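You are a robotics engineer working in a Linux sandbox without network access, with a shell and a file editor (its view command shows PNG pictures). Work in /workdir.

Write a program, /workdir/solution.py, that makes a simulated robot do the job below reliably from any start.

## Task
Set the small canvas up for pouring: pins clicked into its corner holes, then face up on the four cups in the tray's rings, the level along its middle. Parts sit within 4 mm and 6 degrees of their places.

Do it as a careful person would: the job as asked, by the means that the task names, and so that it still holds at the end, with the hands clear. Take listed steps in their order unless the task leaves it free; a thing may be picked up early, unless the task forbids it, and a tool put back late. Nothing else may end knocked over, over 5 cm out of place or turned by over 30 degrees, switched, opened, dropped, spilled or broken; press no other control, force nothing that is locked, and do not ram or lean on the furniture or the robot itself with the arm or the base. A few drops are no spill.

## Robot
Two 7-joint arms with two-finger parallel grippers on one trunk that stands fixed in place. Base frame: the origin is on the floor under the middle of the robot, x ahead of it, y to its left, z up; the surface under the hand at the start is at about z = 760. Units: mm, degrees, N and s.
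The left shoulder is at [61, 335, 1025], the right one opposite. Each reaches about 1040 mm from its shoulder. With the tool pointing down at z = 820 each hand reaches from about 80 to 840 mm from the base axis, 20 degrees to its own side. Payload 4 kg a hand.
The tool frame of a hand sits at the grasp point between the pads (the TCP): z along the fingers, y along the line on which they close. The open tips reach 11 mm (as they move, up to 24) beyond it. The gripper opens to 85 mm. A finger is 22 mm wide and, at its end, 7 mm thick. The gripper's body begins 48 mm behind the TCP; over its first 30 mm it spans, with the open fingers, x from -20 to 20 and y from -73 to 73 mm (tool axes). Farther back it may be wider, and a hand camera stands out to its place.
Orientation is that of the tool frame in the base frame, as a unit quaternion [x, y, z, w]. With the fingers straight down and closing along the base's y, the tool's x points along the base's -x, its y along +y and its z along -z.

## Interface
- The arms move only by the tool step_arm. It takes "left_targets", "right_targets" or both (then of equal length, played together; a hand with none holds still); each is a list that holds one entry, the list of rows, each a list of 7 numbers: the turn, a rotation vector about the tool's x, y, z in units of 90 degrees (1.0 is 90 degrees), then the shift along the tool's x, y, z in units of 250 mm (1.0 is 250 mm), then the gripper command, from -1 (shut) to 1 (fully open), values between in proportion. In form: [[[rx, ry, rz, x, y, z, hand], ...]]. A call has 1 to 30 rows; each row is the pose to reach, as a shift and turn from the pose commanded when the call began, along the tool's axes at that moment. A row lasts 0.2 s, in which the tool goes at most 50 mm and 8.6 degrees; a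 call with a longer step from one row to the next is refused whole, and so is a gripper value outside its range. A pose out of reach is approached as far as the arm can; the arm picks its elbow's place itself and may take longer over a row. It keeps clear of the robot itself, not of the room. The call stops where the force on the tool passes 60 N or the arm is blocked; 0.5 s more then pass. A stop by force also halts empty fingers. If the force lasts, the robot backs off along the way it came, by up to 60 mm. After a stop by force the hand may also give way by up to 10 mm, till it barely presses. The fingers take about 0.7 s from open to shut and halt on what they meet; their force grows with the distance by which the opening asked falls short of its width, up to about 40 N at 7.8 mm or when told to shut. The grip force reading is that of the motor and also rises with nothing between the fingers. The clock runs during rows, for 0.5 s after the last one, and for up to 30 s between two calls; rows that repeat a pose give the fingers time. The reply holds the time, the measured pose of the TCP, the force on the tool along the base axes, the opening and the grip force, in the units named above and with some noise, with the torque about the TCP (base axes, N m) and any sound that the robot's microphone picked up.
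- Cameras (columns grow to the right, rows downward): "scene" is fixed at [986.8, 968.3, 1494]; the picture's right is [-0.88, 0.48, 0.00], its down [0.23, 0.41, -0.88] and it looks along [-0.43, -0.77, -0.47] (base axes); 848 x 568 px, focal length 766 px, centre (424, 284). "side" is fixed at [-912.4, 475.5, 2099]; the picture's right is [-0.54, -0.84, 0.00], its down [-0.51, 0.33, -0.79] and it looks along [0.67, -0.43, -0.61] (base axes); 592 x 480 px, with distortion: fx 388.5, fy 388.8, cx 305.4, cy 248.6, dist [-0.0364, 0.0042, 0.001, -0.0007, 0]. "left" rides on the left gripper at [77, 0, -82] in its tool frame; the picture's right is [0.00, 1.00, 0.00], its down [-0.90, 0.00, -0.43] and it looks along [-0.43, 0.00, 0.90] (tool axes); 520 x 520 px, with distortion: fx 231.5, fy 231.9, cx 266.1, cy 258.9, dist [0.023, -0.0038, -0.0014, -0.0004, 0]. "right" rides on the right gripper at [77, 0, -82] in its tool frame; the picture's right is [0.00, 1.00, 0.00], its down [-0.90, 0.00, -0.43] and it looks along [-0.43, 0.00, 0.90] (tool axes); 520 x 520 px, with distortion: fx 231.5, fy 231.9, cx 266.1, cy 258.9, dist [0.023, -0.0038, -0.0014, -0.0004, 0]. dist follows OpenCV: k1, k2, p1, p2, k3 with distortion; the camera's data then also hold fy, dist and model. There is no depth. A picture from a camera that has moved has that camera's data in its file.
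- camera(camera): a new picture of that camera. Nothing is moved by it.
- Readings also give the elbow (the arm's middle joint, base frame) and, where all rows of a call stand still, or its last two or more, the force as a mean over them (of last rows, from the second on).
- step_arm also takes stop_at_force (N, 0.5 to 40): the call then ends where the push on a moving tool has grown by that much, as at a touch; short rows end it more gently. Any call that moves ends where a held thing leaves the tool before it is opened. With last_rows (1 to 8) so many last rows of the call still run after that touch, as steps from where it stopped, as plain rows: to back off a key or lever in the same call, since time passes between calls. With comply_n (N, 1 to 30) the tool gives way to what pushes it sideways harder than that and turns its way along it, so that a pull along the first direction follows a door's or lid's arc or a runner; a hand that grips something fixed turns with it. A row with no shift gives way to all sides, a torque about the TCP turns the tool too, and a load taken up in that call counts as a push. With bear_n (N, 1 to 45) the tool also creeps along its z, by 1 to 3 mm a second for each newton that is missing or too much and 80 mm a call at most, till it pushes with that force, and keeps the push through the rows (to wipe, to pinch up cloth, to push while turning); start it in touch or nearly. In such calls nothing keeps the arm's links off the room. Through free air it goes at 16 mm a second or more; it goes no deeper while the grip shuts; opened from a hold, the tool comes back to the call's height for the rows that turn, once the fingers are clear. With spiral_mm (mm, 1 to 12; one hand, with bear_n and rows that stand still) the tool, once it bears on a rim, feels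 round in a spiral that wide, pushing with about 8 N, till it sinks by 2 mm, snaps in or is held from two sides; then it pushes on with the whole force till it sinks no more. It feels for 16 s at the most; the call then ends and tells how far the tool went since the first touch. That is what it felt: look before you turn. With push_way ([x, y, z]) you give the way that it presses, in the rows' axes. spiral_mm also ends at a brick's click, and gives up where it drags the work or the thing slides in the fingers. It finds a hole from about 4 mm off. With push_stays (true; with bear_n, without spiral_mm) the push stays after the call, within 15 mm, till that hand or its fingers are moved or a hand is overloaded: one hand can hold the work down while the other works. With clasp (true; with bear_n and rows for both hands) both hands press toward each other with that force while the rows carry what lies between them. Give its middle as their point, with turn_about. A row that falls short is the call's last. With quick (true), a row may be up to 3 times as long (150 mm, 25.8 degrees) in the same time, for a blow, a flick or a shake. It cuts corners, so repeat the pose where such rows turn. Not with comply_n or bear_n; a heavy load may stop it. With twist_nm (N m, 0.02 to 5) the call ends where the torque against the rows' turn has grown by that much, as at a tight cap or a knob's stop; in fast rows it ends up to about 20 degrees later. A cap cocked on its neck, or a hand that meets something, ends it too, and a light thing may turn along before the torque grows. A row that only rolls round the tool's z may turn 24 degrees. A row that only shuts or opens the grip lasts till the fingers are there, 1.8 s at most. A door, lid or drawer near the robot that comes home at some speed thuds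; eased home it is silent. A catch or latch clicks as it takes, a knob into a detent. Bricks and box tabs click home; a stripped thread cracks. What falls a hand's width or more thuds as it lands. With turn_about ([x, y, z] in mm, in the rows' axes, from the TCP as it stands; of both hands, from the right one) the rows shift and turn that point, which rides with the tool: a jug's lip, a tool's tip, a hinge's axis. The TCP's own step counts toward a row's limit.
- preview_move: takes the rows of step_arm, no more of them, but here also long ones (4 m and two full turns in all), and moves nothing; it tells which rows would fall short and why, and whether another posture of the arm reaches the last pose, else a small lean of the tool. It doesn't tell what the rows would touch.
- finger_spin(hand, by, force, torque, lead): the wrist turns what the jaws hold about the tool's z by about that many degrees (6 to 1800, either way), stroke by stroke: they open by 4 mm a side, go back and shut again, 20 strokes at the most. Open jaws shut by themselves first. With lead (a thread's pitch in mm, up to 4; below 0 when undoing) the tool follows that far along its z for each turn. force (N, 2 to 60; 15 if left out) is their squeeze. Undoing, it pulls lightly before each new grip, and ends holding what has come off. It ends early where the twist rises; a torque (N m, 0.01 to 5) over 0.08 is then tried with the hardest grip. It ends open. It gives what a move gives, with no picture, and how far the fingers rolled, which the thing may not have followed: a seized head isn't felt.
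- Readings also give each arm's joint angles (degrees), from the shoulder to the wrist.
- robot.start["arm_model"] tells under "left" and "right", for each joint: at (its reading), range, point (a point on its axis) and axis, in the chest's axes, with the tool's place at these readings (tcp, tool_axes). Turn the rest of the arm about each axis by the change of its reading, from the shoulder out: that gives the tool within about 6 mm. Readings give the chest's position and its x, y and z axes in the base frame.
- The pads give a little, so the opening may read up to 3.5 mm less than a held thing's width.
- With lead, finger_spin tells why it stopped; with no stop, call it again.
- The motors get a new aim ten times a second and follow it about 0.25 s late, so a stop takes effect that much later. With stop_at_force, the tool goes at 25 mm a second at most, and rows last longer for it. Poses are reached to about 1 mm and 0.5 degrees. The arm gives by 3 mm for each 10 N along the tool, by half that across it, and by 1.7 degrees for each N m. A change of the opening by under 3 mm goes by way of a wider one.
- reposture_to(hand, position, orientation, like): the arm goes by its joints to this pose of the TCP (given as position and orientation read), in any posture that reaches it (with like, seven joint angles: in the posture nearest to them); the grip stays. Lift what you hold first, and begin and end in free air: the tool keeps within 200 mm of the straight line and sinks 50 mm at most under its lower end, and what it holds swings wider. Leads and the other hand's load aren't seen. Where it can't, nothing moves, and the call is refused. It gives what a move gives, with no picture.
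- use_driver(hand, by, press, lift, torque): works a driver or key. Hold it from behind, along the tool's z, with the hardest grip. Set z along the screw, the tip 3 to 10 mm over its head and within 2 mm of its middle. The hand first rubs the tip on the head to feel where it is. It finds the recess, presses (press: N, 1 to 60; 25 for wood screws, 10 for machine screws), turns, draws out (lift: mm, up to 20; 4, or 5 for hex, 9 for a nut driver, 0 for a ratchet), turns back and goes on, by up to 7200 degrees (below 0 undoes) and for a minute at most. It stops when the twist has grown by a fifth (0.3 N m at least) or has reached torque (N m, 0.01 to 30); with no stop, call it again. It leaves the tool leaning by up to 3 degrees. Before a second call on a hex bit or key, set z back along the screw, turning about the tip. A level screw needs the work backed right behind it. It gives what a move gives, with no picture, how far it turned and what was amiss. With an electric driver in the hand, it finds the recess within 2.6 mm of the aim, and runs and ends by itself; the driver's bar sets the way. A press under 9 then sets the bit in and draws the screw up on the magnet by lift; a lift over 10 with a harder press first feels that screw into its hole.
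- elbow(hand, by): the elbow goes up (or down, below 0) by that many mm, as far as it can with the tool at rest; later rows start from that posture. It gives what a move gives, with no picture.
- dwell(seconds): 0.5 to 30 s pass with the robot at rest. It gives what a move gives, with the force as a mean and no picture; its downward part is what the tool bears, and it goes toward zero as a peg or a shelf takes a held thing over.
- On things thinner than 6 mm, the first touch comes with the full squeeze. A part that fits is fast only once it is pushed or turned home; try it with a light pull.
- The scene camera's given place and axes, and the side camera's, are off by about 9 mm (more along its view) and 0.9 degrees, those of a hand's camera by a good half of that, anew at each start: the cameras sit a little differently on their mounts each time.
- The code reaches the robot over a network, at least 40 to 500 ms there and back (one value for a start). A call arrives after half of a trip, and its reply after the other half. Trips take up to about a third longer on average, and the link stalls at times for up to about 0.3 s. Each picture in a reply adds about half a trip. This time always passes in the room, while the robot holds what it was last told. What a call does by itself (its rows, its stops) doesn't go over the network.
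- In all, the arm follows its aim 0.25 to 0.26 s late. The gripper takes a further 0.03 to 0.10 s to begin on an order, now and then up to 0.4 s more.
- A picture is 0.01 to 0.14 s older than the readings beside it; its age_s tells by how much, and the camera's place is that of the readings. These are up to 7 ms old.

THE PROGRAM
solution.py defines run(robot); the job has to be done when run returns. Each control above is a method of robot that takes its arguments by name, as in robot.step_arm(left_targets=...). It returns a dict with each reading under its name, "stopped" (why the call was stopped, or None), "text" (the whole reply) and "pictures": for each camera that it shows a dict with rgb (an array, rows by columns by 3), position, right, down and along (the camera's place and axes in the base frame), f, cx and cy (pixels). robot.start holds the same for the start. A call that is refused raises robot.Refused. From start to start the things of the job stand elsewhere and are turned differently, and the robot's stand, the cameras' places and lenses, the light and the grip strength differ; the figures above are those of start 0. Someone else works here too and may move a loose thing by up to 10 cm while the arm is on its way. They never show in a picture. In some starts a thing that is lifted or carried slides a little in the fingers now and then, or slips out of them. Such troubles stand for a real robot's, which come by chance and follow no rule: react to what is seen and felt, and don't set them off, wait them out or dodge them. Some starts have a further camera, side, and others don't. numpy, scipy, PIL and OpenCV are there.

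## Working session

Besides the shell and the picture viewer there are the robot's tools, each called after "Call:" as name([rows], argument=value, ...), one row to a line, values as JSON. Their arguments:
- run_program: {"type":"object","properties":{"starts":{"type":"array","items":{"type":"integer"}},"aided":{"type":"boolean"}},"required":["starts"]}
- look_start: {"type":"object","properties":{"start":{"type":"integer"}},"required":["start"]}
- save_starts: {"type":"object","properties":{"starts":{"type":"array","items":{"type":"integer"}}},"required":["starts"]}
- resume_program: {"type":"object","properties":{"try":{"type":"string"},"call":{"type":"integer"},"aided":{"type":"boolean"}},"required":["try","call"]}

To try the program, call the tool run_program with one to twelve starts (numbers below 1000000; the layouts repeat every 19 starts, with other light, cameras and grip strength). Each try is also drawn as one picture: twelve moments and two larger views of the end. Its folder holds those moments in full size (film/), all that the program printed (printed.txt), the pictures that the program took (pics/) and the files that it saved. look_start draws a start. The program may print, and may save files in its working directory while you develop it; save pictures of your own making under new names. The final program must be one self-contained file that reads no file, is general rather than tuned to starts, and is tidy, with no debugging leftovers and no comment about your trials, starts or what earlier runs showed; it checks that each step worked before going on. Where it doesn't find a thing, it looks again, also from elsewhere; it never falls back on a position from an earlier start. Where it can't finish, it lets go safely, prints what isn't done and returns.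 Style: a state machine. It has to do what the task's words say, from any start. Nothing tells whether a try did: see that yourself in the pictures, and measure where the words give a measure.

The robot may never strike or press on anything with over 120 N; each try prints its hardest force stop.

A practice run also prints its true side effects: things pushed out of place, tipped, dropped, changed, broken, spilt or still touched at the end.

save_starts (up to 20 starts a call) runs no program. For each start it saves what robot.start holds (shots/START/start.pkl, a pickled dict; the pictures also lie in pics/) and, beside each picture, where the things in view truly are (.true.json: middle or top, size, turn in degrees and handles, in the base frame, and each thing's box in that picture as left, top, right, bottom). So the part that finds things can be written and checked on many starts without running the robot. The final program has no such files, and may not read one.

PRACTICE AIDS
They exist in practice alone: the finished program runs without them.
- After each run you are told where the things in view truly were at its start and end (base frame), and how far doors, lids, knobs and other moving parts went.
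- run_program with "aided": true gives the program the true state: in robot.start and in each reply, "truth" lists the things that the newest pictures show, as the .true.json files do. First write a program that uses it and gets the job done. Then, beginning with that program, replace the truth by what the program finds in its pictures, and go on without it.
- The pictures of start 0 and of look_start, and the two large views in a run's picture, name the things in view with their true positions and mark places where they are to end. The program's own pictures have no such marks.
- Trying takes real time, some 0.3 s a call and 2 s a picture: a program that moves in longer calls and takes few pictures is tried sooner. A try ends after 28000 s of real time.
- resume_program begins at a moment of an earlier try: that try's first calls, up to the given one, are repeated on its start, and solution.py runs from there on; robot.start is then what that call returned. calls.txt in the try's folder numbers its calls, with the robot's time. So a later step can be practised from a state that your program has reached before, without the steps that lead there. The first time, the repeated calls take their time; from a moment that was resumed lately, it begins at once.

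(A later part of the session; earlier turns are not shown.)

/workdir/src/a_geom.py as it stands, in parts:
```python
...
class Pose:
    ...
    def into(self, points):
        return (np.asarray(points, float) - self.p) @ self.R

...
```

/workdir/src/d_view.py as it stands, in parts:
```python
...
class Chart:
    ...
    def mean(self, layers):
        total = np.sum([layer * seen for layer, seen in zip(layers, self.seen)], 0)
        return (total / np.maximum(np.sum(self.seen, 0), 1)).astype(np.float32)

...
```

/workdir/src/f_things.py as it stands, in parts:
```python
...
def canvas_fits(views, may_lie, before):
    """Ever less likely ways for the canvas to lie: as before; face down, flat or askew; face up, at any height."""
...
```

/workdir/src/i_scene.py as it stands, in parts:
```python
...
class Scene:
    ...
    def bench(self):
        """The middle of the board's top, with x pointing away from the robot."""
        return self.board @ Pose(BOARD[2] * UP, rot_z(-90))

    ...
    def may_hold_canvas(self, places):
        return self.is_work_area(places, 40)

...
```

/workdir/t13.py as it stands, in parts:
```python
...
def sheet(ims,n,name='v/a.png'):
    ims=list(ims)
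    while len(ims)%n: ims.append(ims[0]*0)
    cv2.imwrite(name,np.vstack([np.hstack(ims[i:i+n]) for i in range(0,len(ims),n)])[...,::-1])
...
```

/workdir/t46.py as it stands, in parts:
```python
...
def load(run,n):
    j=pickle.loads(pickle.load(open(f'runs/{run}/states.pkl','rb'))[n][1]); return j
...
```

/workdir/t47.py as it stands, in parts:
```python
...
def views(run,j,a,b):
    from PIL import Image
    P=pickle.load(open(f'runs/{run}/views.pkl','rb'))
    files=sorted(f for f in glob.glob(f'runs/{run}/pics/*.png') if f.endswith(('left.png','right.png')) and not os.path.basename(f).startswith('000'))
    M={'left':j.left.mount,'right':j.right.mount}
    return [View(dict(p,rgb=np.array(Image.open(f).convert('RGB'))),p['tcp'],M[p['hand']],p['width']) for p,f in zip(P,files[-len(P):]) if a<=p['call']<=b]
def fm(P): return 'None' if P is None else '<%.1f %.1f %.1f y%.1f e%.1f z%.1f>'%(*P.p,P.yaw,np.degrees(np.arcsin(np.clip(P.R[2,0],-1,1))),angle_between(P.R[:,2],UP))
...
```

```bash
cd /workdir && cat t46.py t47.py t43.py t13.py; cat dev.py | head -80; head -30 runs/031_start5003/log.txt | cut -c1-220
```

```text
from dev import *
def load(run,n):
    j=pickle.loads(pickle.load(open(f'runs/{run}/states.pkl','rb'))[n][1]); return j
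if __name__=='__main__':
    import lib
    j=load('026_start4012',447); sc=j.scene; arm=j.right; hold=arm.hold; print(hold.p,hold.R)
    for x, y, yaw in product((-1, 1), (-1, 1), (0, 90, 180, 270)):
        held_end = rot_z(yaw)[:, 0] * np.sign(hold.inv().p[0])
        place = np.array([x, y, 0]) * (CANVAS - 30) * np.abs(np.cross(UP, held_end)) + held_end * (CANVAS - 39)
        t=sc.level_place() @ Pose(place, rot_z(yaw)) @ hold.inv()
        print(x,y,yaw,t.p.round(),t.R[:,2].round(1),t.R[:,0].round(1),hand_room(sc.blocks(),[t,t],[46,39]).round(1),[reach_ease(a,t) for a in j.arms])
from t46 import *
from t13 import *
def views(run,j,a,b):
    from PIL import Image
    P=pickle.load(open(f'runs/{run}/views.pkl','rb'))
    files=sorted(f for f in glob.glob(f'runs/{run}/pics/*.png') if f.endswith(('left.png','right.png')) and not os.path.basename(f).startswith('000'))
    M={'left':j.left.mount,'right':j.right.mount}
    return [View(dict(p,rgb=np.array(Image.open(f).convert('RGB'))),p['tcp'],M[p['hand']],p['width']) for p,f in zip(P,files[-len(P):]) if a<=p['call']<=b]
def fm(P): return 'None' if P is None else '<%.1f %.1f %.1f y%.1f e%.1f z%.1f>'%(*P.p,P.yaw,np.degrees(np.arcsin(np.clip(P.R[2,0],-1,1))),angle_between(P.R[:,2],UP))
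if __name__=='__main__':
    run='026_start3027'; j=load(run,473)
    for a,b in((473,492),(501,521)):
        V=views(run,j,a,b); print(len(V))
        for p,s in canvas_fits(V): print(fm(p),round(s,2))
        print('prior',[fm(x) if isinstance(x,Pose) else x for x in refit(canvas_face_shape,j.scene.canvas,V,[4,4,2,2,2,3])])
    ch=Chart(V,864,half=(260,500)); im=ch.mean(ch.layers(lambda v:v.tone('white')))
    top=cv2.resize(cv2.cvtColor(np.clip(im,0,255).astype(np.uint8),cv2.COLOR_GRAY2RGB)[::-1,::-1],(1040,520))
    sheet([top,np.hstack([V[2].rgb,V[6].rgb])],1)
from t24 import *
def job_at(s):
    j=Job(FR(start(s))); sc=j.scene=true_scene(s); sc.pins=[]; sc.filled={0,1,2,3}
    sc.cups=[Pose(sc.ring(i)+CUP_HALF*UP) for i in range(4)]
    return j
if __name__=='__main__':
  for s in range(19):
    j=job_at(s); sc=j.scene; t0=time.time()
    sc.canvas=None; out=[]
    for arm in j.arms:
      for side in (0,90):
       for up in(1,-1):
        g=edge_grip(sc.canvas_place(),side,0,up)
        lay=j.laying(arm,g.hold)
        if lay is None: out.append('--'); continue
        arm.held='canvas'; arm.hold=g.hold; arm.opening=0
        place=lay@arm.hold
        r=next(((aside,swing,h) for aside,swing,h in product((290, 240, 190), (0, 30, 60), (30, 60, 90)) for w in [Pose(place.p + [0, arm.sign * aside, h], rot_z(arm.sign * swing) @ place.R) @ arm.hold.inv()] if arm.kin.plan([w,lay])[0]>0 and clearance(sc.blocks(),w.out(arm.skin()))>15),None)
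        out.append(str(r).replace(' ',''))
      out.append('|')
    print(s,sc.tray.p.round(),round(sc.tray.yaw),*out)
from dev import *
def crop(v,P,half,size):
    c=np.round(v.project(np.array(P,float))).astype(int); im=cv2.copyMakeBorder(v.rgb,200,200,200,200,cv2.BORDER_CONSTANT)
    return cv2.resize(im[c[1]+200-half:c[1]+200+half,c[0]+200-half:c[0]+200+half],(size,size),interpolation=cv2.INTER_CUBIC)
def sheet(ims,n,name='v/a.png'):
    ims=list(ims)
    while len(ims)%n: ims.append(ims[0]*0)
    cv2.imwrite(name,np.vstack([np.hstack(ims[i:i+n]) for i in range(0,len(ims),n)])[...,::-1])
if __name__=='__main__':
    ims=[]
    for s,tag,name,half in((3,'level0','pocket level',105),(18,'level0','pocket level',105),(18,'canvas0','small canvas',135)):
        V,M=views_of(RUNS[s]); ims+=[crop(v,things(s,name)[0]['centre'],half,400) for v in V if v.tag==tag]
    P=[]
    for s,k in((9,2),(9,0),(6,0),(17,0)):
        V,M=views_of(RUNS[s]); P+=[crop(v,things(s,'giant push pin')[k]['centre'],40,200) for v in V if v.tag==f'pin{k}']
    ims+=[np.vstack([np.hstack(P[i:i+2]),np.hstack(P[i+2:i+4])]) for i in(0,4)]
    sheet(ims,4)
def overlay(v,shape,P,half,size,reach=3,centre=None):
    ctr=P.p if centre is None else centre
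    im=crop(v,ctr,half,size); c=np.round(v.project(ctr)); k=size/2/half
    pts,n,px,w=trace(v,shape,P,reach); m=v.project(P.out(pts))
    f=lambda p:tuple(int(x) for x in np.round(((p-c+half+.5)*k-.5)*16))
    for a,b,ww in zip(m,px,w):
        cv2.circle(im,f(b),20,(255,0,255) if ww>.5 else (0,0,0),-1,shift=4); cv2.circle(im,f(a),14,(0,255,0),-1,shift=4)
    return im
"""Development harness: logs calls and pictures, never part of the solution."""
from lib import *
import lib,re
class Proxy:
    def __init__(s,robot,base=0):
        s._r=robot; s.start=robot.start; s.Refused=robot.Refused; s.n=base; s.last=robot.start; s.pics=[]; s.tag=''
        s.log=open('log.txt','w'); s.t0=time.time()
    def note(s,*a): print(*a,file=s.log,flush=True)
    def __getattr__(s,name):
        if name.startswith('_'): raise AttributeError(name)
        def f(**kw):
            try: r=getattr(s._r,name)(**kw)
            except s.Refused as e: s.note('REFUSED',name,e); raise
            s.n+=1
            if name=='camera':
                h=kw['camera']; p=r['pictures'][h]
                if h in('left','right'):
                    s.pics.append(dict({k:v for k,v in p.items() if k!='rgb'},hand=h,tcp=s.last[h+'_position'],width=s.last[h+'_gripper_width'],tag=s.tag,call=s.n,truth=r.get('truth'),
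                        other={k:v for k,v in s.last.items() if k.endswith(('position','orientation','width'))}))
                    pickle.dump(s.pics,open('views.pkl','wb'))
                s.note(s.n,'camera',h,'#%d'%(len(s.pics)-1),s.tag)
            elif name=='preview_move': s.note(s.n,name,r['text'][:200])
            else:
                s.last=r; h=kw.get('hand') or ('left' if 'left_targets' in kw else 'right')
                R=Rotation.from_quat(r[h+'_orientation']).as_matrix()
                extra={k:v for k,v in r.items() if not k.startswith(('left_','right_','chest')) and 'allow' not in k and k not in('truth','t','text','stopped','pictures') and not k.startswith('stopped')}
                rows=len(kw.get(h+'_targets',[[]])[0])
                s.note(s.n,name[:4],h[0],rows,'t%.0f'%r['t'],np.array(r[h+'_position']),'yaw%.0f z%.0f'%(azimuth(R[:,0]),angle_between(R[:,2],-UP)),'F',np.round(r.get(h+'_mean force',r[h+'_ft_force']),1),'w',r[h+'_gripper_width'],r[h+'_grasp_force'],
                    np.round(r[h+'_joint angles']).astype(int),re.sub(r'stopped in row|\(\w+ hand\)|; the commanded.*|the force on the tool changed by','',r['stopped'] or '')[:130],str(extra or '').replace('the left tool went since the first touch','went')[:200])
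            return r
        return f
def views_of(run,mounts=None):
    from PIL import Image
    P=pickle.load(open(f'{run}/views.pkl','rb'))
    files=sorted(f for f in glob.glob(f'{run}/pics/*.png') if f.endswith(('left.png','right.png')) and not os.path.basename(f).startswith('000'))
    mounts=mounts or {'left':np.zeros(6),'right':np.zeros(6)}
    V=[]
    for p,f in zip(P,files[-len(P):]):
        v=View(dict(p,rgb=np.array(Image.open(f).convert('RGB'))),p['tcp'],mounts[p['hand']],p['width']); v.tag=p['tag']; v.hand=p['hand']; v.file=f; v.meta=p; V.append(v)
    return V,mounts
def things(s,name): return [t for t in truth(s) if t['name']==name]
def which_layout(start_):
    b=np.array(start_['left_position']+start_['right_position'])
    return int(os.getcwd().split('start')[-1])%19
RUNS={1:'runs/011_start1',3:'runs/011_start3',**{s:f'runs/012_start{s}' for s in(0,2,5,6,9,12,17,18)}}
def tpose(t): return Pose(t['centre'],rot_z(t['yaw']))
== 0 SURVEY real 0
1 step l 15 t4 [ 429.1  221.9 1057.8] yaw-117 z2 F [ 0.3 -0.6 -0.7] w 85.2 0.2 [ -1  13 -24  90   7  79  93]  
2 step l 14 t7 [ 413.6  318.3 1059.8] yaw-56 z2 F [-0.2  0.7 -0.7] w 85.2 0.1 [ -7   8 -12  96   4  78  51]  
3 step l 14 t11 [ 400.4  410.7 1060.5] yaw-0 z0 F [ 0.4  0.3 -0.7] w 85.2 0.1 [-14   6   0  97   0  77  14]  
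4 step r 13 t14 [ 441.  -328.7 1043.3] yaw79 z5 F [-0.6 -0.7  0.5] w 85.5 0.1 [-18  15 -26  92  10  78  69]  
5 step r 13 t17 [ 400.7 -410.2 1060.5] yaw-0 z0 F [0.2 0.1 0. ] w 85.5 0.0 [-23   6 -10  97   1  77  12]  
6 step l 4 t18 [ 480.5  378.9 1060.2] yaw0 z5 F [ 0.8 -0.4  0.3] w 85.2 0.0 [-9 12 -2 90  0 72  6]  
7 camera left #0 SURVEY
8 step l 6 t20 [ 629.1  379.6 1061.6] yaw-0 z8 F [ 0.9 -0.   0. ] w 85.2 0.0 [-7 31 -2 63  0 79  5]  
9 camera left #1 SURVEY
10 step l 8 t23 [ 630.9  132.5 1058. ] yaw-0 z8 F [ 0.1 -0.6  0.2] w 85.2 0.0 [ 20  36  -2  54   4  83 -22]  
11 camera left #2 SURVEY
12 step l 6 t25 [ 479.8  130.7 1059.5] yaw0 z5 F [-0.8 -0.  -0.1] w 85.2 0.0 [ 24  18  -4  82   4  75 -28]  
13 camera left #3 SURVEY
14 step l 8 t27 [ 401.9  409.3 1060.9] yaw0 z0 F [-0.3  0.   0.4] w 85.2 0.1 [-5  6  9 98 -1 77 14]  
15 step r 4 t28 [ 480.  -379.4 1059.5] yaw0 z5 F [0.8 0.1 0.1] w 85.5 0.0 [-17  13 -12  90   3  73   5]  
16 camera right #4 SURVEY
17 step r 6 t30 [ 629.5 -382.7 1059.1] yaw-0 z8 F [ 0.6 -0.2  0. ] w 85.5 0.0 [-13  31 -13  63   6  78   1]  
18 camera right #5 SURVEY
19 step r 8 t33 [ 629.9 -127.2 1060.7] yaw0 z8 F [0.2 0.6 0.3] w 85.5 0.0 [ 16  37 -12  52  10  84 -25]  
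20 camera right #6 SURVEY
21 step r 6 t34 [ 479.8 -130.8 1061.5] yaw0 z5 F [-0.8  0.1  0.1] w 85.5 0.2 [ 17  19 -14  82   7  76 -31]  
22 camera right #7 SURVEY
23 step r 9 t37 [ 398.6 -411.8 1058.6] yaw-0 z0 F [ 0.  -0.6  0.9] w 85.5 0.0 [-13   6   1  98   0  76  14]  
   > find_tray   <605.0 -7.5 776.0 y90.0 e0.0 z0.0>
24 step l 12 t42 [560.9  23.7 925.9] yaw-40 z0 F [ 0.6 -0.4 -0.3] w 85.2 0.1 [27 44 -8 64  6 72  5]  
25 camera left #8 SURVEY
26 step l 17 t46 [595.4 -14.8 930.5] yaw-140 z25 F [ 0.1 -0.1  0.4] w 85.2 0.1 [ 37  49 -18  60  40  76  80]  
27 camera left #9 SURVEY
28 step l 18 t50 [603.3  -3.6 932.2] yaw-29 z5 F [-0.7  0.   0.4] w 85.2 0.0 [28 57 -8 36  5 92 -5]  
```

```bash
cd /workdir && grep -n -A12 "find_board" runs/031_start5003/log.txt | head -40 | cut -c1-200; cat > t49.py <<'E'
from t47 import *
run='031_start5003'; S=pickle.load(open(f'runs/{run}/states.pkl','rb')); print([(n,t) for n,(t,b) in S.items()][:6])
n=sorted(S)[2]; j=load(run,n); sc=j.scene
print(fm(sc.board),fm(sc.tray),j.left.mount,j.right.mount)
V=views(run,j,0,23)
for p,s in canvas_fits(V,sc.may_hold_canvas,None): print(fm(p),round(s,2),sc.may_hold_canvas(p.p))
print('nofilter')
for p,s in canvas_fits(V,None,None): print(fm(p),round(s,2),sc.may_hold_canvas(p.p), sc.bench.into(p.p))
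sheet([v.rgb for v in V[:4]],2)
E
timeout 300 python t49.py
```

```text
56:   > find_board   <570.9 -2.8 764.0 y89.5 e0.0 z0.0>
57-   > find_canvas   None
58-!! SURVEY: the canvas isn't in sight
59-== 51 RECOVER real 146
60-52 step l 3 t126 [ 399.4  408.9 1059.6] yaw-0 z0 F [ 0.1 -0.  -0.2] w 85.2 0.0 [ 2  5 17 98 -1 76 15]  
61-53 step r 3 t128 [ 401.9 -409.5 1060.3] yaw0 z0 F [-0.  0.  0.] w 85.5 0.0 [ 1  6 17 98 -2 77 16]  
62-== 53 SURVEY real 154
63-54 step l 4 t129 [ 455.3  402.9 1059.9] yaw0 z4 F [0.5 0.  0.1] w 85.2 0.1 [ 2 10 16 94 -4 73 15]  
64-55 camera left #18 SURVEY
65-56 step l 6 t131 [ 603.4  406.  1063.1] yaw0 z8 F [ 0.4 -0.3  0. ] w 85.2 0.0 [ 0 27 15 69 -9 77 14]  
66-57 camera left #19 SURVEY
67-58 step l 9 t134 [ 605.2  152.7 1059.9] yaw-0 z8 F [ 0.1 -0.2 -0.2] w 85.2 0.0 [ 25  31  12  62  -4  79 -15]  
68-59 camera left #20 SURVEY
[(0, 'SURVEY'), (51, 'RECOVER'), (53, 'SURVEY'), (71, 'RECOVER'), (73, 'SURVEY'), (91, 'RECOVER')]
<570.9 -2.8 764.0 y89.5 e0.0 z0.0> <605.9 -2.8 775.9 y89.7 e0.0 z0.0> [-0.37 -3.39  0.06 -0.52 -0.05  0.22] [ 0.7  -1.26 -5.62 -0.3  -0.68  0.3 ]
<432.0 259.2 776.9 y87.1 e0.2 z0.2> 0.13 True
<426.6 253.0 782.7 y89.5 e0.3 z16.9> 0.3 True
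<322.1 -572.5 788.5 y90.8 e-1.7 z33.0> 0.35 False
<531.3 -573.1 856.7 y2.2 e-0.0 z174.3> 0.14 True
<789.1 567.5 812.1 y79.7 e-0.2 z179.6> 0.06 False
<765.6 548.8 822.6 y64.6 e-4.4 z165.2> 0.23 False
nofilter
<432.0 259.2 776.9 y87.1 e0.2 z0.2> 0.13 True [-141.13  260.78    8.92]
<426.6 253.0 782.7 y89.5 e0.3 z16.9> 0.3 True [-146.44  254.53   14.69]
<322.1 -572.5 788.5 y90.8 e-1.7 z33.0> 0.35 False [-243.88 -571.8    20.5 ]
<748.7 574.5 853.7 y179.5 e11.8 z165.6> 0.11 False [172.94 578.79  85.74]
<778.9 577.5 816.4 y5.8 e-8.6 z168.8> 0.07 False [203.05 582.05  48.45]
<764.6 571.3 854.0 y171.4 e1.8 z172.4> 0.15 False [188.79 575.75  86.01]
```

View /workdir/v/a.png

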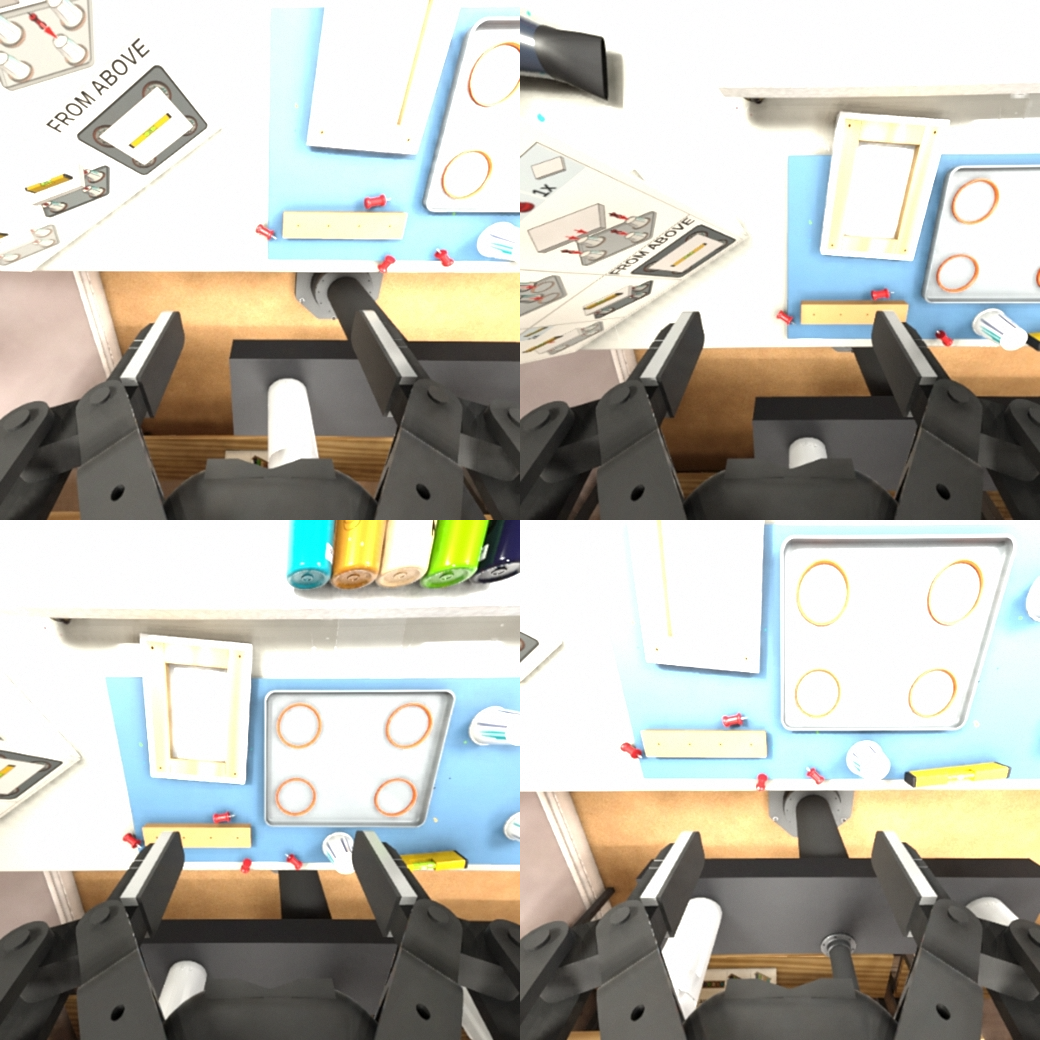

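```bash
cd /workdir && cat pm.py; python pm.py 031_start5003 4-19 4 0.5; ls shots | wc -l; ls shots | tr '\n' ' '
```

```text
"""pm.py RUN FROM TO [cols] [scale]: montage of a run's own pictures by file number"""
import sys,glob,os
from PIL import Image,ImageDraw
run=glob.glob(f'/workdir/runs/{sys.argv[1]}*')[0]
sel=sys.argv[2]
fs=sorted(f for f in glob.glob(run+'/pics/*.png') if f.endswith(('left.png','right.png')))
num=lambda f:int(os.path.basename(f).split('_')[0])
if '-' in sel: a,b=map(int,sel.split('-')); fs=[f for f in fs if a<=num(f)<=b]
else: fs=[f for f in fs if num(f) in set(map(int,sel.split(',')))]
cols=int(sys.argv[3]) if len(sys.argv)>3 else 4; sc=float(sys.argv[4]) if len(sys.argv)>4 else 0.6
w=int(520*sc); h=int(400*sc); im=Image.new('RGB',(cols*w,-(-len(fs)//cols)*h))
for i,f in enumerate(fs):
    p=Image.open(f).convert('RGB').crop((0,0,520,400)).resize((w,h),Image.LANCZOS); ImageDraw.Draw(p).text((2,2),os.path.basename(f)[:-4],fill=(255,0,255)); im.paste(p,(i%cols*w,i//cols*h))
im.save('/workdir/v/a.png'); print(len(fs),im.size)
4 (1040, 200)
19
0 1 10 11 12 13 14 15 16 17 18 2 3 4 5 6 7 8 9 
```

View /workdir/v/a.png

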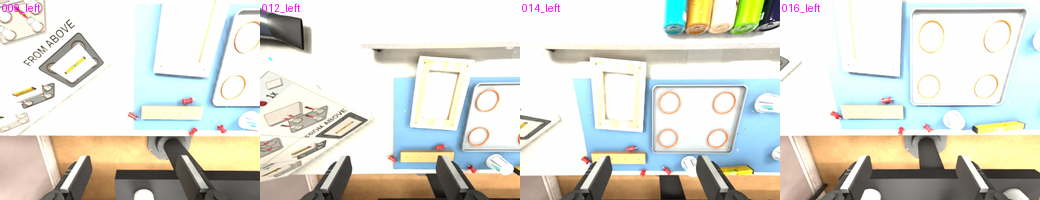

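```bash
cd /workdir && python pm.py 031_start5003 17-70 4 0.5; cat > t50.py <<'E'
import glob,os,numpy as np
from PIL import Image
rows=[]
for run in sorted(glob.glob('runs/*')):
    if int(run[5:8])<20: continue
    fs=sorted(f for f in glob.glob(f'{run}/pics/*.png') if f.endswith(('left.png','right.png')) and not os.path.basename(f).startswith('000'))
    if len(fs)<8: continue
    ims=[np.array(Image.open(f).convert('RGB')) for f in fs[:8]]
    rows.append((run[5:],[ (im[:270].min(-1)>=250).mean() for im in ims],[im.mean() for im in ims]))
seen=set()
for r in sorted(rows,key=lambda r:-max(r[1][:4])):
    s=r[0].split('start')[1]
    if s in seen: continue
    seen.add(s); print(r[0],np.round(r[1],2),np.round(r[2]).astype(int))
E
timeout 300 python t50.py
```

```text
15 (1040, 800)
031_start5003 [0.63 0.6  0.54 0.61 0.07 0.01 0.22 0.  ] [185 179 179 189 130 125 126 121]
025_start3017 [0.31 0.08 0.14 0.1  0.05 0.07 0.02 0.02] [149 119 125 136 130 123 119 122]
027_start29 [0.16 0.24 0.24 0.07 0.02 0.   0.   0.  ] [153 134 137 129 131 114 109 112]
022_start10 [0.   0.18 0.23 0.06 0.12 0.25 0.18 0.03] [118 116 130 124 135 139 121 123]
031_start2006 [0.   0.18 0.21 0.13 0.09 0.04 0.03 0.04] [105 108 118 118 132 108 103 105]
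023_start11 [0.   0.   0.19 0.1  0.   0.   0.   0.  ] [103 102 114 115  93  84  82  81]
027_start27 [0.12 0.   0.19 0.07 0.   0.   0.   0.  ] [137 117 123 134 116 114 104 107]
021_start6 [0.06 0.01 0.19 0.06 0.01 0.   0.01 0.04] [126 118 122 129 129 117 114 120]
027_start20 [0.05 0.15 0.   0.09 0.   0.   0.   0.  ] [120 108 103 121 102 111 112  88]
020_start4 [0.05 0.14 0.12 0.   0.   0.   0.03 0.  ] [121 123 124 113 107 104 107 100]
026_start4000 [0.   0.13 0.   0.09 0.07 0.1  0.12 0.  ] [121 118 119 126 129 119 115 102]
025_start4024 [0.04 0.11 0.   0.1  0.27 0.16 0.11 0.04] [127 139 128 149 151 143 127 138]
031_start2008 [0.   0.08 0.11 0.07 0.05 0.13 0.1  0.04] [129 131 123 131 124 122 115 122]
027_start23 [0.09 0.04 0.11 0.04 0.1  0.07 0.09 0.06] [138 115 130 124 129 116 115 121]
021_start1 [0.03 0.11 0.   0.08 0.08 0.24 0.2  0.07] [119 111 113 120 132 128 122 125]
031_start2000 [0.   0.1  0.   0.   0.08 0.13 0.12 0.13] [128 128 113 130 139 132 130 143]
022_start9 [0.06 0.1  0.   0.   0.1  0.05 0.13 0.05] [111 106  95  96 127 119 110 118]
031_start2002 [0.03 0.   0.09 0.   0.   0.   0.   0.  ] [110 104 121  98  88 108  99  90]
027_start26 [0.   0.   0.08 0.04 0.11 0.09 0.02 0.04] [127 121 141 135 146 142 135 127]
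031_start5005 [0.05 0.   0.08 0.05 0.13 0.2  0.2  0.04] [122 106 113 120 138 113 120 120]
024_start5008 [0.07 0.   0.   0.   0.02 0.01 0.   0.  ] [135 111 121 115 130 110 105 118]
022_start8 [0.07 0.   0.   0.   0.02 0.   0.   0.01] [125 111 102 114 118 105 102 110]
020_start0 [0.   0.03 0.07 0.   0.   0.   0.04 0.  ] [117 122 116 105 117 109 110 104]
022_start5 [0.01 0.06 0.01 0.05 0.08 0.   0.03 0.  ] [120 118 106 118 136 109 113 114]
031_start5004 [0.   0.06 0.   0.   0.   0.   0.   0.03] [108 116 105 109 104 109 107 107]
026_start3027 [0.05 0.   0.   0.   0.   0.   0.   0.  ] [118  99 100 113 107 103  91  95]
024_start5002 [0.05 0.01 0.01 0.   0.07 0.   0.07 0.05] [122 109 110 108 128 111 113 123]
027_start28 [0.05 0.   0.   0.04 0.03 0.   0.   0.  ] [126 109 101 118 119 116 101 102]
031_start2005 [0.03 0.   0.04 0.   0.   0.   0.   0.  ] [123 105 118 116 117 111 100 111]
026_start3003 [0.   0.04 0.   0.   0.   0.   0.   0.  ] [103 116 123  99  99  99 101  96]
021_start3 [0.   0.   0.   0.03 0.07 0.   0.   0.  ] [111 110 105 118 120 104 103  96]
024_start1005 [0.03 0.   0.   0.   0.1  0.13 0.18 0.04] [127 112 107 114 137 126 116 114]
027_start22 [0.02 0.   0.   0.   0.07 0.21 0.13 0.04] [117  94  95 109 118 116 104 116]
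027_start31 [0.02 0.   0.   0.   0.07 0.01 0.   0.  ] [116 105 115 109 127 116 112 104]
027_start21 [0.   0.02 0.   0.   0.   0.   0.   0.  ] [109 110 103 105 100  94  98  91]
031_start5006 [0.02 0.   0.   0.   0.   0.   0.16 0.  ] [127 111 106 124 121 112 118 115]
027_start25 [0.02 0.01 0.02 0.   0.02 0.03 0.   0.02] [121 121 126 128 119 130 108 119]
026_start4012 [0.   0.01 0.   0.   0.1  0.23 0.22 0.09] [107 118 110 120 143 138 127 140]
022_start7 [0.   0.01 0.   0.   0.08 0.05 0.11 0.05] [110 118 106 109 132 117 124 120]
024_start2004 [0.   0.   0.   0.   0.   0.   0.   0.01] [105 104 103 111 105 107 101 107]
027_start24 [0.   0.   0.   0.   0.   0.   0.11 0.09] [110 120 116 119 125 122 128 129]
023_start13 [0.   0.   0.   0.   0.   0.02 0.   0.  ] [118 132 130 112 113 129 120 102]
023_start14 [0.   0.   0.   0.   0.06 0.11 0.06 0.  ] [118 116 114 118 117 114 113  92]
023_start15 [0.   0.   0.   0.   0.08 0.13 0.08 0.04] [108 105  99 110 134 124 116 123]
023_start16 [0.   0.   0.   0.   0.06 0.   0.02 0.  ] [107  98  95 101 116 101 105  97]
023_start19 [0.   0.   0.   0.   0.   0.02 0.02 0.  ] [101  96 105 100 117 123 115  94]
024_start1001 [0.   0.   0.   0.   0.06 0.08 0.   0.  ] [124 104 114 120 133 123 113 117]
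025_start4036 [0.   0.   0.   0.   0.02 0.01 0.02 0.02] [100  85  84  99 129 110 106 119]
027_start30 [0.   0.   0.   0.   0.13 0.   0.   0.  ] [134 115 136 134 142 111 115 118]
031_start2001 [0.   0.   0.   0.   0.01 0.   0.   0.  ] [101  93  95  95 115 104 100  94]
031_start2003 [0.   0.   0.   0.   0.09 0.   0.   0.04] [ 85  86  81  90 125 108  96 117]
031_start2007 [0.   0.   0.   0.   0.   0.09 0.01 0.05] [106 115 107 110 129 127 123 126]
```

View /workdir/v/a.png

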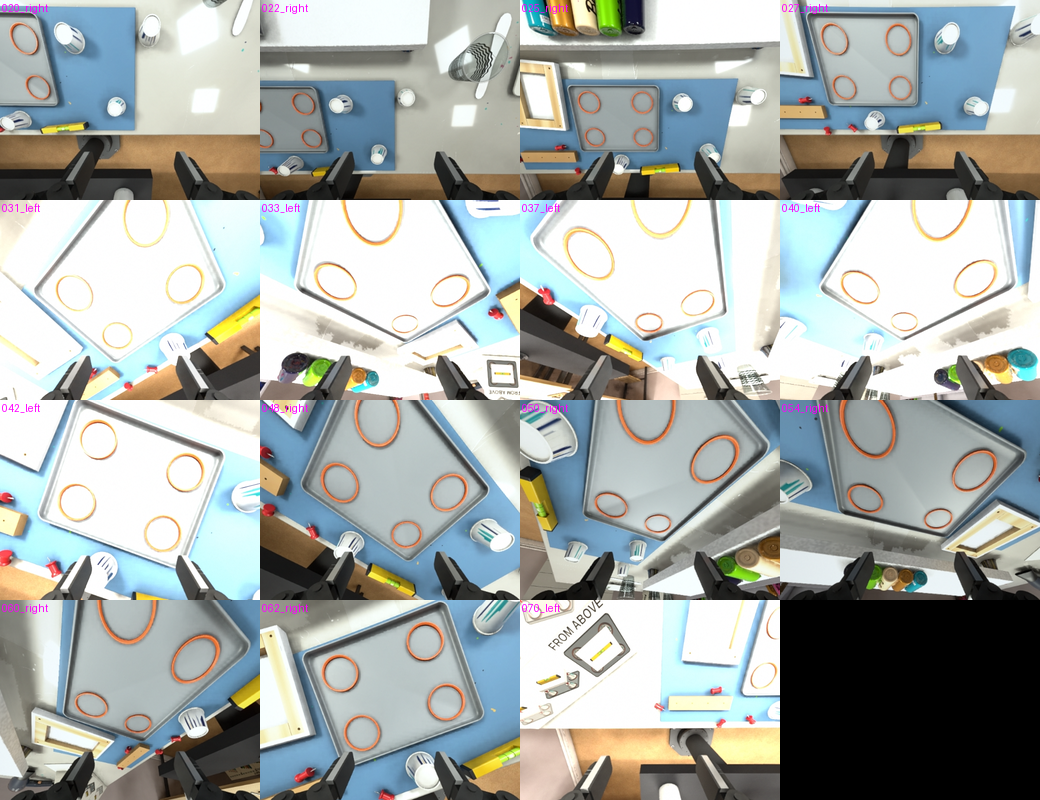

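```bash
cd /workdir && ls runs/031_start5003/pics | head -8; python - <<'E'
from PIL import Image
import numpy as np,glob
ims=[Image.open(f).convert('RGB').resize((350,350)) for r in ('031_start5003','025_start3017','027_start29') for f in sorted(glob.glob(f'runs/{r}/pics/000_*.png')) if f.endswith(('left.png','right.png'))]
print(len(ims))
im=Image.new('RGB',(350*3,700))
for i,p in enumerate(ims): im.paste(p,(i//2*350,i%2*350))
im.save('v/a.png')
E
cat runs/031_start5003/pics/009_left.json | head -c 900
```

```text
000_left.json
000_left.png
000_right.json
000_right.png
000_scene.json
000_scene.png
000_side.json
000_side.png
6
{"position": [550.5, 379.0, 1146.5], "right": [0.0063, -1.0, -0.0047], "down": [-0.9387, -0.0076, 0.3447], "along": [-0.3447, 0.0022, -0.9387], "f": 231.5, "cx": 266.1, "cy": 258.9, "fy": 231.9, "dist": [0.023, -0.0038, -0.0014, -0.0004, 0], "model": "radial", "age_s": 0.036}
```

View /workdir/v/a.png

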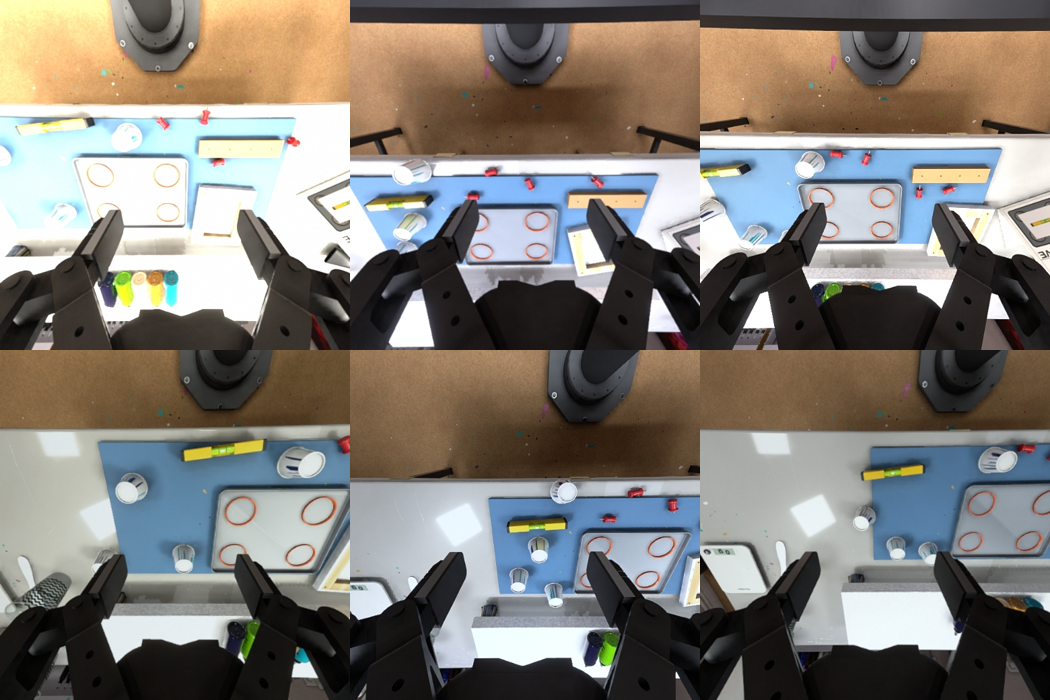

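Call:
save_starts(starts=[100000,100001,100002,100003,100004,100005,100006,100007,100008,100009,100010,100011,100012,100013,100014,100015,100016,100017,100018,100019])

```text
shots/100000: start.pkl, pics/000_scene.true.json, pics/000_right.true.json, pics/000_left.true.json, pics/000_side.true.json
shots/100001: start.pkl, pics/000_scene.true.json, pics/000_right.true.json, pics/000_left.true.json, pics/000_side.true.json
shots/100002: start.pkl, pics/000_scene.true.json, pics/000_right.true.json, pics/000_left.true.json, pics/000_side.true.json
shots/100003: start.pkl, pics/000_scene.true.json, pics/000_right.true.json, pics/000_left.true.json, pics/000_side.true.json
shots/100004: start.pkl, pics/000_scene.true.json, pics/000_right.true.json, pics/000_left.true.json, pics/000_side.true.json
shots/100005: start.pkl, pics/000_scene.true.json, pics/000_right.true.json, pics/000_left.true.json, pics/000_side.true.json
shots/100006: start.pkl, pics/000_scene.true.json, pics/000_right.true.json, pics/000_left.true.json, pics/000_side.true.json
shots/100007: start.pkl, pics/000_scene.true.json, pics/000_right.true.json, pics/000_left.true.json, pics/000_side.true.json
shots/100008: start.pkl, pics/000_scene.true.json, pics/000_right.true.json, pics/000_left.true.json, pics/000_side.true.json
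shots/100009: start.pkl, pics/000_scene.true.json, pics/000_right.true.json, pics/000_left.true.json, pics/000_side.true.json
shots/100010: start.pkl, pics/000_scene.true.json, pics/000_right.true.json, pics/000_left.true.json, pics/000_side.true.json
shots/100011: start.pkl, pics/000_scene.true.json, pics/000_right.true.json, pics/000_left.true.json, pics/000_side.true.json
shots/100012: start.pkl, pics/000_scene.true.json, pics/000_right.true.json, pics/000_left.true.json, pics/000_side.true.json
shots/100013: start.pkl, pics/000_scene.true.json, pics/000_right.true.json, pics/000_left.true.json, pics/000_side.true.json
shots/100014: start.pkl, pics/000_scene.true.json, pics/000_right.true.json, pics/000_left.true.json, pics/000_side.true.json
shots/100015: start.pkl, pics/000_scene.true.json, pics/000_right.true.json, pics/000_left.true.json, pics/000_side.true.json
shots/100016: start.pkl, pics/000_scene.true.json, pics/000_right.true.json, pics/000_left.true.json, pics/000_side.true.json
shots/100017: start.pkl, pics/000_scene.true.json, pics/000_right.true.json, pics/000_left.true.json, pics/000_side.true.json
shots/100018: start.pkl, pics/000_scene.true.json, pics/000_right.true.json, pics/000_left.true.json, pics/000_side.true.json
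shots/100019: start.pkl, pics/000_scene.true.json, pics/000_right.true.json, pics/000_left.true.json, pics/000_side.true.json
```

Call:
save_starts(starts=[100020,100021,100022,100023,100024,100025,100026,100027,100028,100029,100030,100031,100032,100033,100034,100035,100036,100037,100038,100039])

```text
shots/100020: start.pkl, pics/000_scene.true.json, pics/000_right.true.json, pics/000_left.true.json, pics/000_side.true.json
shots/100021: start.pkl, pics/000_scene.true.json, pics/000_right.true.json, pics/000_left.true.json, pics/000_side.true.json
shots/100022: start.pkl, pics/000_scene.true.json, pics/000_right.true.json, pics/000_left.true.json, pics/000_side.true.json
shots/100023: start.pkl, pics/000_scene.true.json, pics/000_right.true.json, pics/000_left.true.json, pics/000_side.true.json
shots/100024: start.pkl, pics/000_scene.true.json, pics/000_right.true.json, pics/000_left.true.json, pics/000_side.true.json
shots/100025: start.pkl, pics/000_scene.true.json, pics/000_right.true.json, pics/000_left.true.json, pics/000_side.true.json
shots/100026: start.pkl, pics/000_scene.true.json, pics/000_right.true.json, pics/000_left.true.json, pics/000_side.true.json
shots/100027: start.pkl, pics/000_scene.true.json, pics/000_right.true.json, pics/000_left.true.json, pics/000_side.true.json
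shots/100028: start.pkl, pics/000_scene.true.json, pics/000_right.true.json, pics/000_left.true.json, pics/000_side.true.json
shots/100029: start.pkl, pics/000_scene.true.json, pics/000_right.true.json, pics/000_left.true.json, pics/000_side.true.json
shots/100030: start.pkl, pics/000_scene.true.json, pics/000_right.true.json, pics/000_left.true.json, pics/000_side.true.json
shots/100031: start.pkl, pics/000_scene.true.json, pics/000_right.true.json, pics/000_left.true.json, pics/000_side.true.json
shots/100032: start.pkl, pics/000_scene.true.json, pics/000_right.true.json, pics/000_left.true.json, pics/000_side.true.json
shots/100033: start.pkl, pics/000_scene.true.json, pics/000_right.true.json, pics/000_left.true.json, pics/000_side.true.json
shots/100034: start.pkl, pics/000_scene.true.json, pics/000_right.true.json, pics/000_left.true.json, pics/000_side.true.json
shots/100035: start.pkl, pics/000_scene.true.json, pics/000_right.true.json, pics/000_left.true.json, pics/000_side.true.json
shots/100036: start.pkl, pics/000_scene.true.json, pics/000_right.true.json, pics/000_left.true.json, pics/000_side.true.json
shots/100037: start.pkl, pics/000_scene.true.json, pics/000_right.true.json, pics/000_left.true.json, pics/000_side.true.json
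shots/100038: start.pkl, pics/000_scene.true.json, pics/000_right.true.json, pics/000_left.true.json, pics/000_side.true.json
shots/100039: start.pkl, pics/000_scene.true.json, pics/000_right.true.json, pics/000_left.true.json, pics/000_side.true.json
```

Call:
save_starts(starts=[100040,100041,100042,100043,100044,100045,100046,100047,100048,100049,100050,100051,100052,100053,100054,100055,100056,100057,100058,100059])

```text
shots/100040: start.pkl, pics/000_scene.true.json, pics/000_right.true.json, pics/000_left.true.json, pics/000_side.true.json
shots/100041: start.pkl, pics/000_scene.true.json, pics/000_right.true.json, pics/000_left.true.json, pics/000_side.true.json
shots/100042: start.pkl, pics/000_scene.true.json, pics/000_right.true.json, pics/000_left.true.json, pics/000_side.true.json
shots/100043: start.pkl, pics/000_scene.true.json, pics/000_right.true.json, pics/000_left.true.json, pics/000_side.true.json
shots/100044: start.pkl, pics/000_scene.true.json, pics/000_right.true.json, pics/000_left.true.json, pics/000_side.true.json
shots/100045: start.pkl, pics/000_scene.true.json, pics/000_right.true.json, pics/000_left.true.json, pics/000_side.true.json
shots/100046: start.pkl, pics/000_scene.true.json, pics/000_right.true.json, pics/000_left.true.json, pics/000_side.true.json
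shots/100047: start.pkl, pics/000_scene.true.json, pics/000_right.true.json, pics/000_left.true.json, pics/000_side.true.json
shots/100048: start.pkl, pics/000_scene.true.json, pics/000_right.true.json, pics/000_left.true.json, pics/000_side.true.json
shots/100049: start.pkl, pics/000_scene.true.json, pics/000_right.true.json, pics/000_left.true.json, pics/000_side.true.json
shots/100050: start.pkl, pics/000_scene.true.json, pics/000_right.true.json, pics/000_left.true.json, pics/000_side.true.json
shots/100051: start.pkl, pics/000_scene.true.json, pics/000_right.true.json, pics/000_left.true.json, pics/000_side.true.json
shots/100052: start.pkl, pics/000_scene.true.json, pics/000_right.true.json, pics/000_left.true.json, pics/000_side.true.json
shots/100053: start.pkl, pics/000_scene.true.json, pics/000_right.true.json, pics/000_left.true.json, pics/000_side.true.json
shots/100054: start.pkl, pics/000_scene.true.json, pics/000_right.true.json, pics/000_left.true.json, pics/000_side.true.json
shots/100055: start.pkl, pics/000_scene.true.json, pics/000_right.true.json, pics/000_left.true.json, pics/000_side.true.json
shots/100056: start.pkl, pics/000_scene.true.json, pics/000_right.true.json, pics/000_left.true.json, pics/000_side.true.json
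shots/100057: start.pkl, pics/000_scene.true.json, pics/000_right.true.json, pics/000_left.true.json, pics/000_side.true.json
shots/100058: start.pkl, pics/000_scene.true.json, pics/000_right.true.json, pics/000_left.true.json, pics/000_side.true.json
shots/100059: start.pkl, pics/000_scene.true.json, pics/000_right.true.json, pics/000_left.true.json, pics/000_side.true.json
```

```bash
cd /workdir && cat > t51.py <<'E'
import glob,os,numpy as np
from PIL import Image,ImageDraw
rows=[]
for d in sorted(glob.glob('shots/1000??'))+['runs/031_start5003','runs/025_start3017']:
    for h in('left','right'):
        im=np.array(Image.open(f'{d}/pics/000_{h}.png').convert('RGB')).astype(float)
        r,g,b=im.transpose(2,0,1); m=(b>r+25)&(b>g); 
        rows.append((np.median(im[m],0),(im.min(-1)>=250).mean(),im.mean(),d,h))
rows.sort(key=lambda r:-r[0][1])
for r in rows[:12]+rows[-6:]: print(r[0],round(r[1],2),round(r[2]),r[3],r[4])
sel=rows[:8]+rows[-4:]
im=Image.new('RGB',(260*4,260*3))
for i,r in enumerate(sel):
    p=Image.open(f'{r[3]}/pics/000_{r[4]}.png').convert('RGB').resize((260,260)); ImageDraw.Draw(p).text((2,2),r[3][-6:]+r[4],fill=(255,0,255)); im.paste(p,(i%4*260,i//4*260))
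im.save('v/a.png')
E
timeout 300 python t51.py
```

```text
[175. 228. 253.] 0.25 180 runs/031_start5003 left
[155. 207. 254.] 0.13 148 shots/100051 left
[160. 199. 235.] 0.03 126 shots/100010 left
[142. 195. 234.] 0.05 134 shots/100007 left
[147. 189. 224.] 0.03 133 shots/100054 left
[146. 188. 220.] 0.05 130 shots/100015 right
[136. 187. 232.] 0.09 140 shots/100048 right
[138. 187. 241.] 0.05 113 runs/025_start3017 left
[140. 184. 223.] 0.07 136 shots/100014 left
[133. 183. 225.] 0.05 128 shots/100003 left
[141. 180. 215.] 0.11 139 shots/100010 right
[149. 179. 204.] 0.0 118 shots/100015 left
[ 76. 108. 141.] 0.0 112 shots/100020 left
[ 76. 105. 132.] 0.0 92 shots/100037 right
[ 72. 103. 129.] 0.02 115 shots/100018 right
[ 68. 103. 138.] 0.0 116 shots/100020 right
[ 79.  98. 111.] 0.0 96 shots/100032 right
[40. 55. 69.] 0.0 44 shots/100025 left
```

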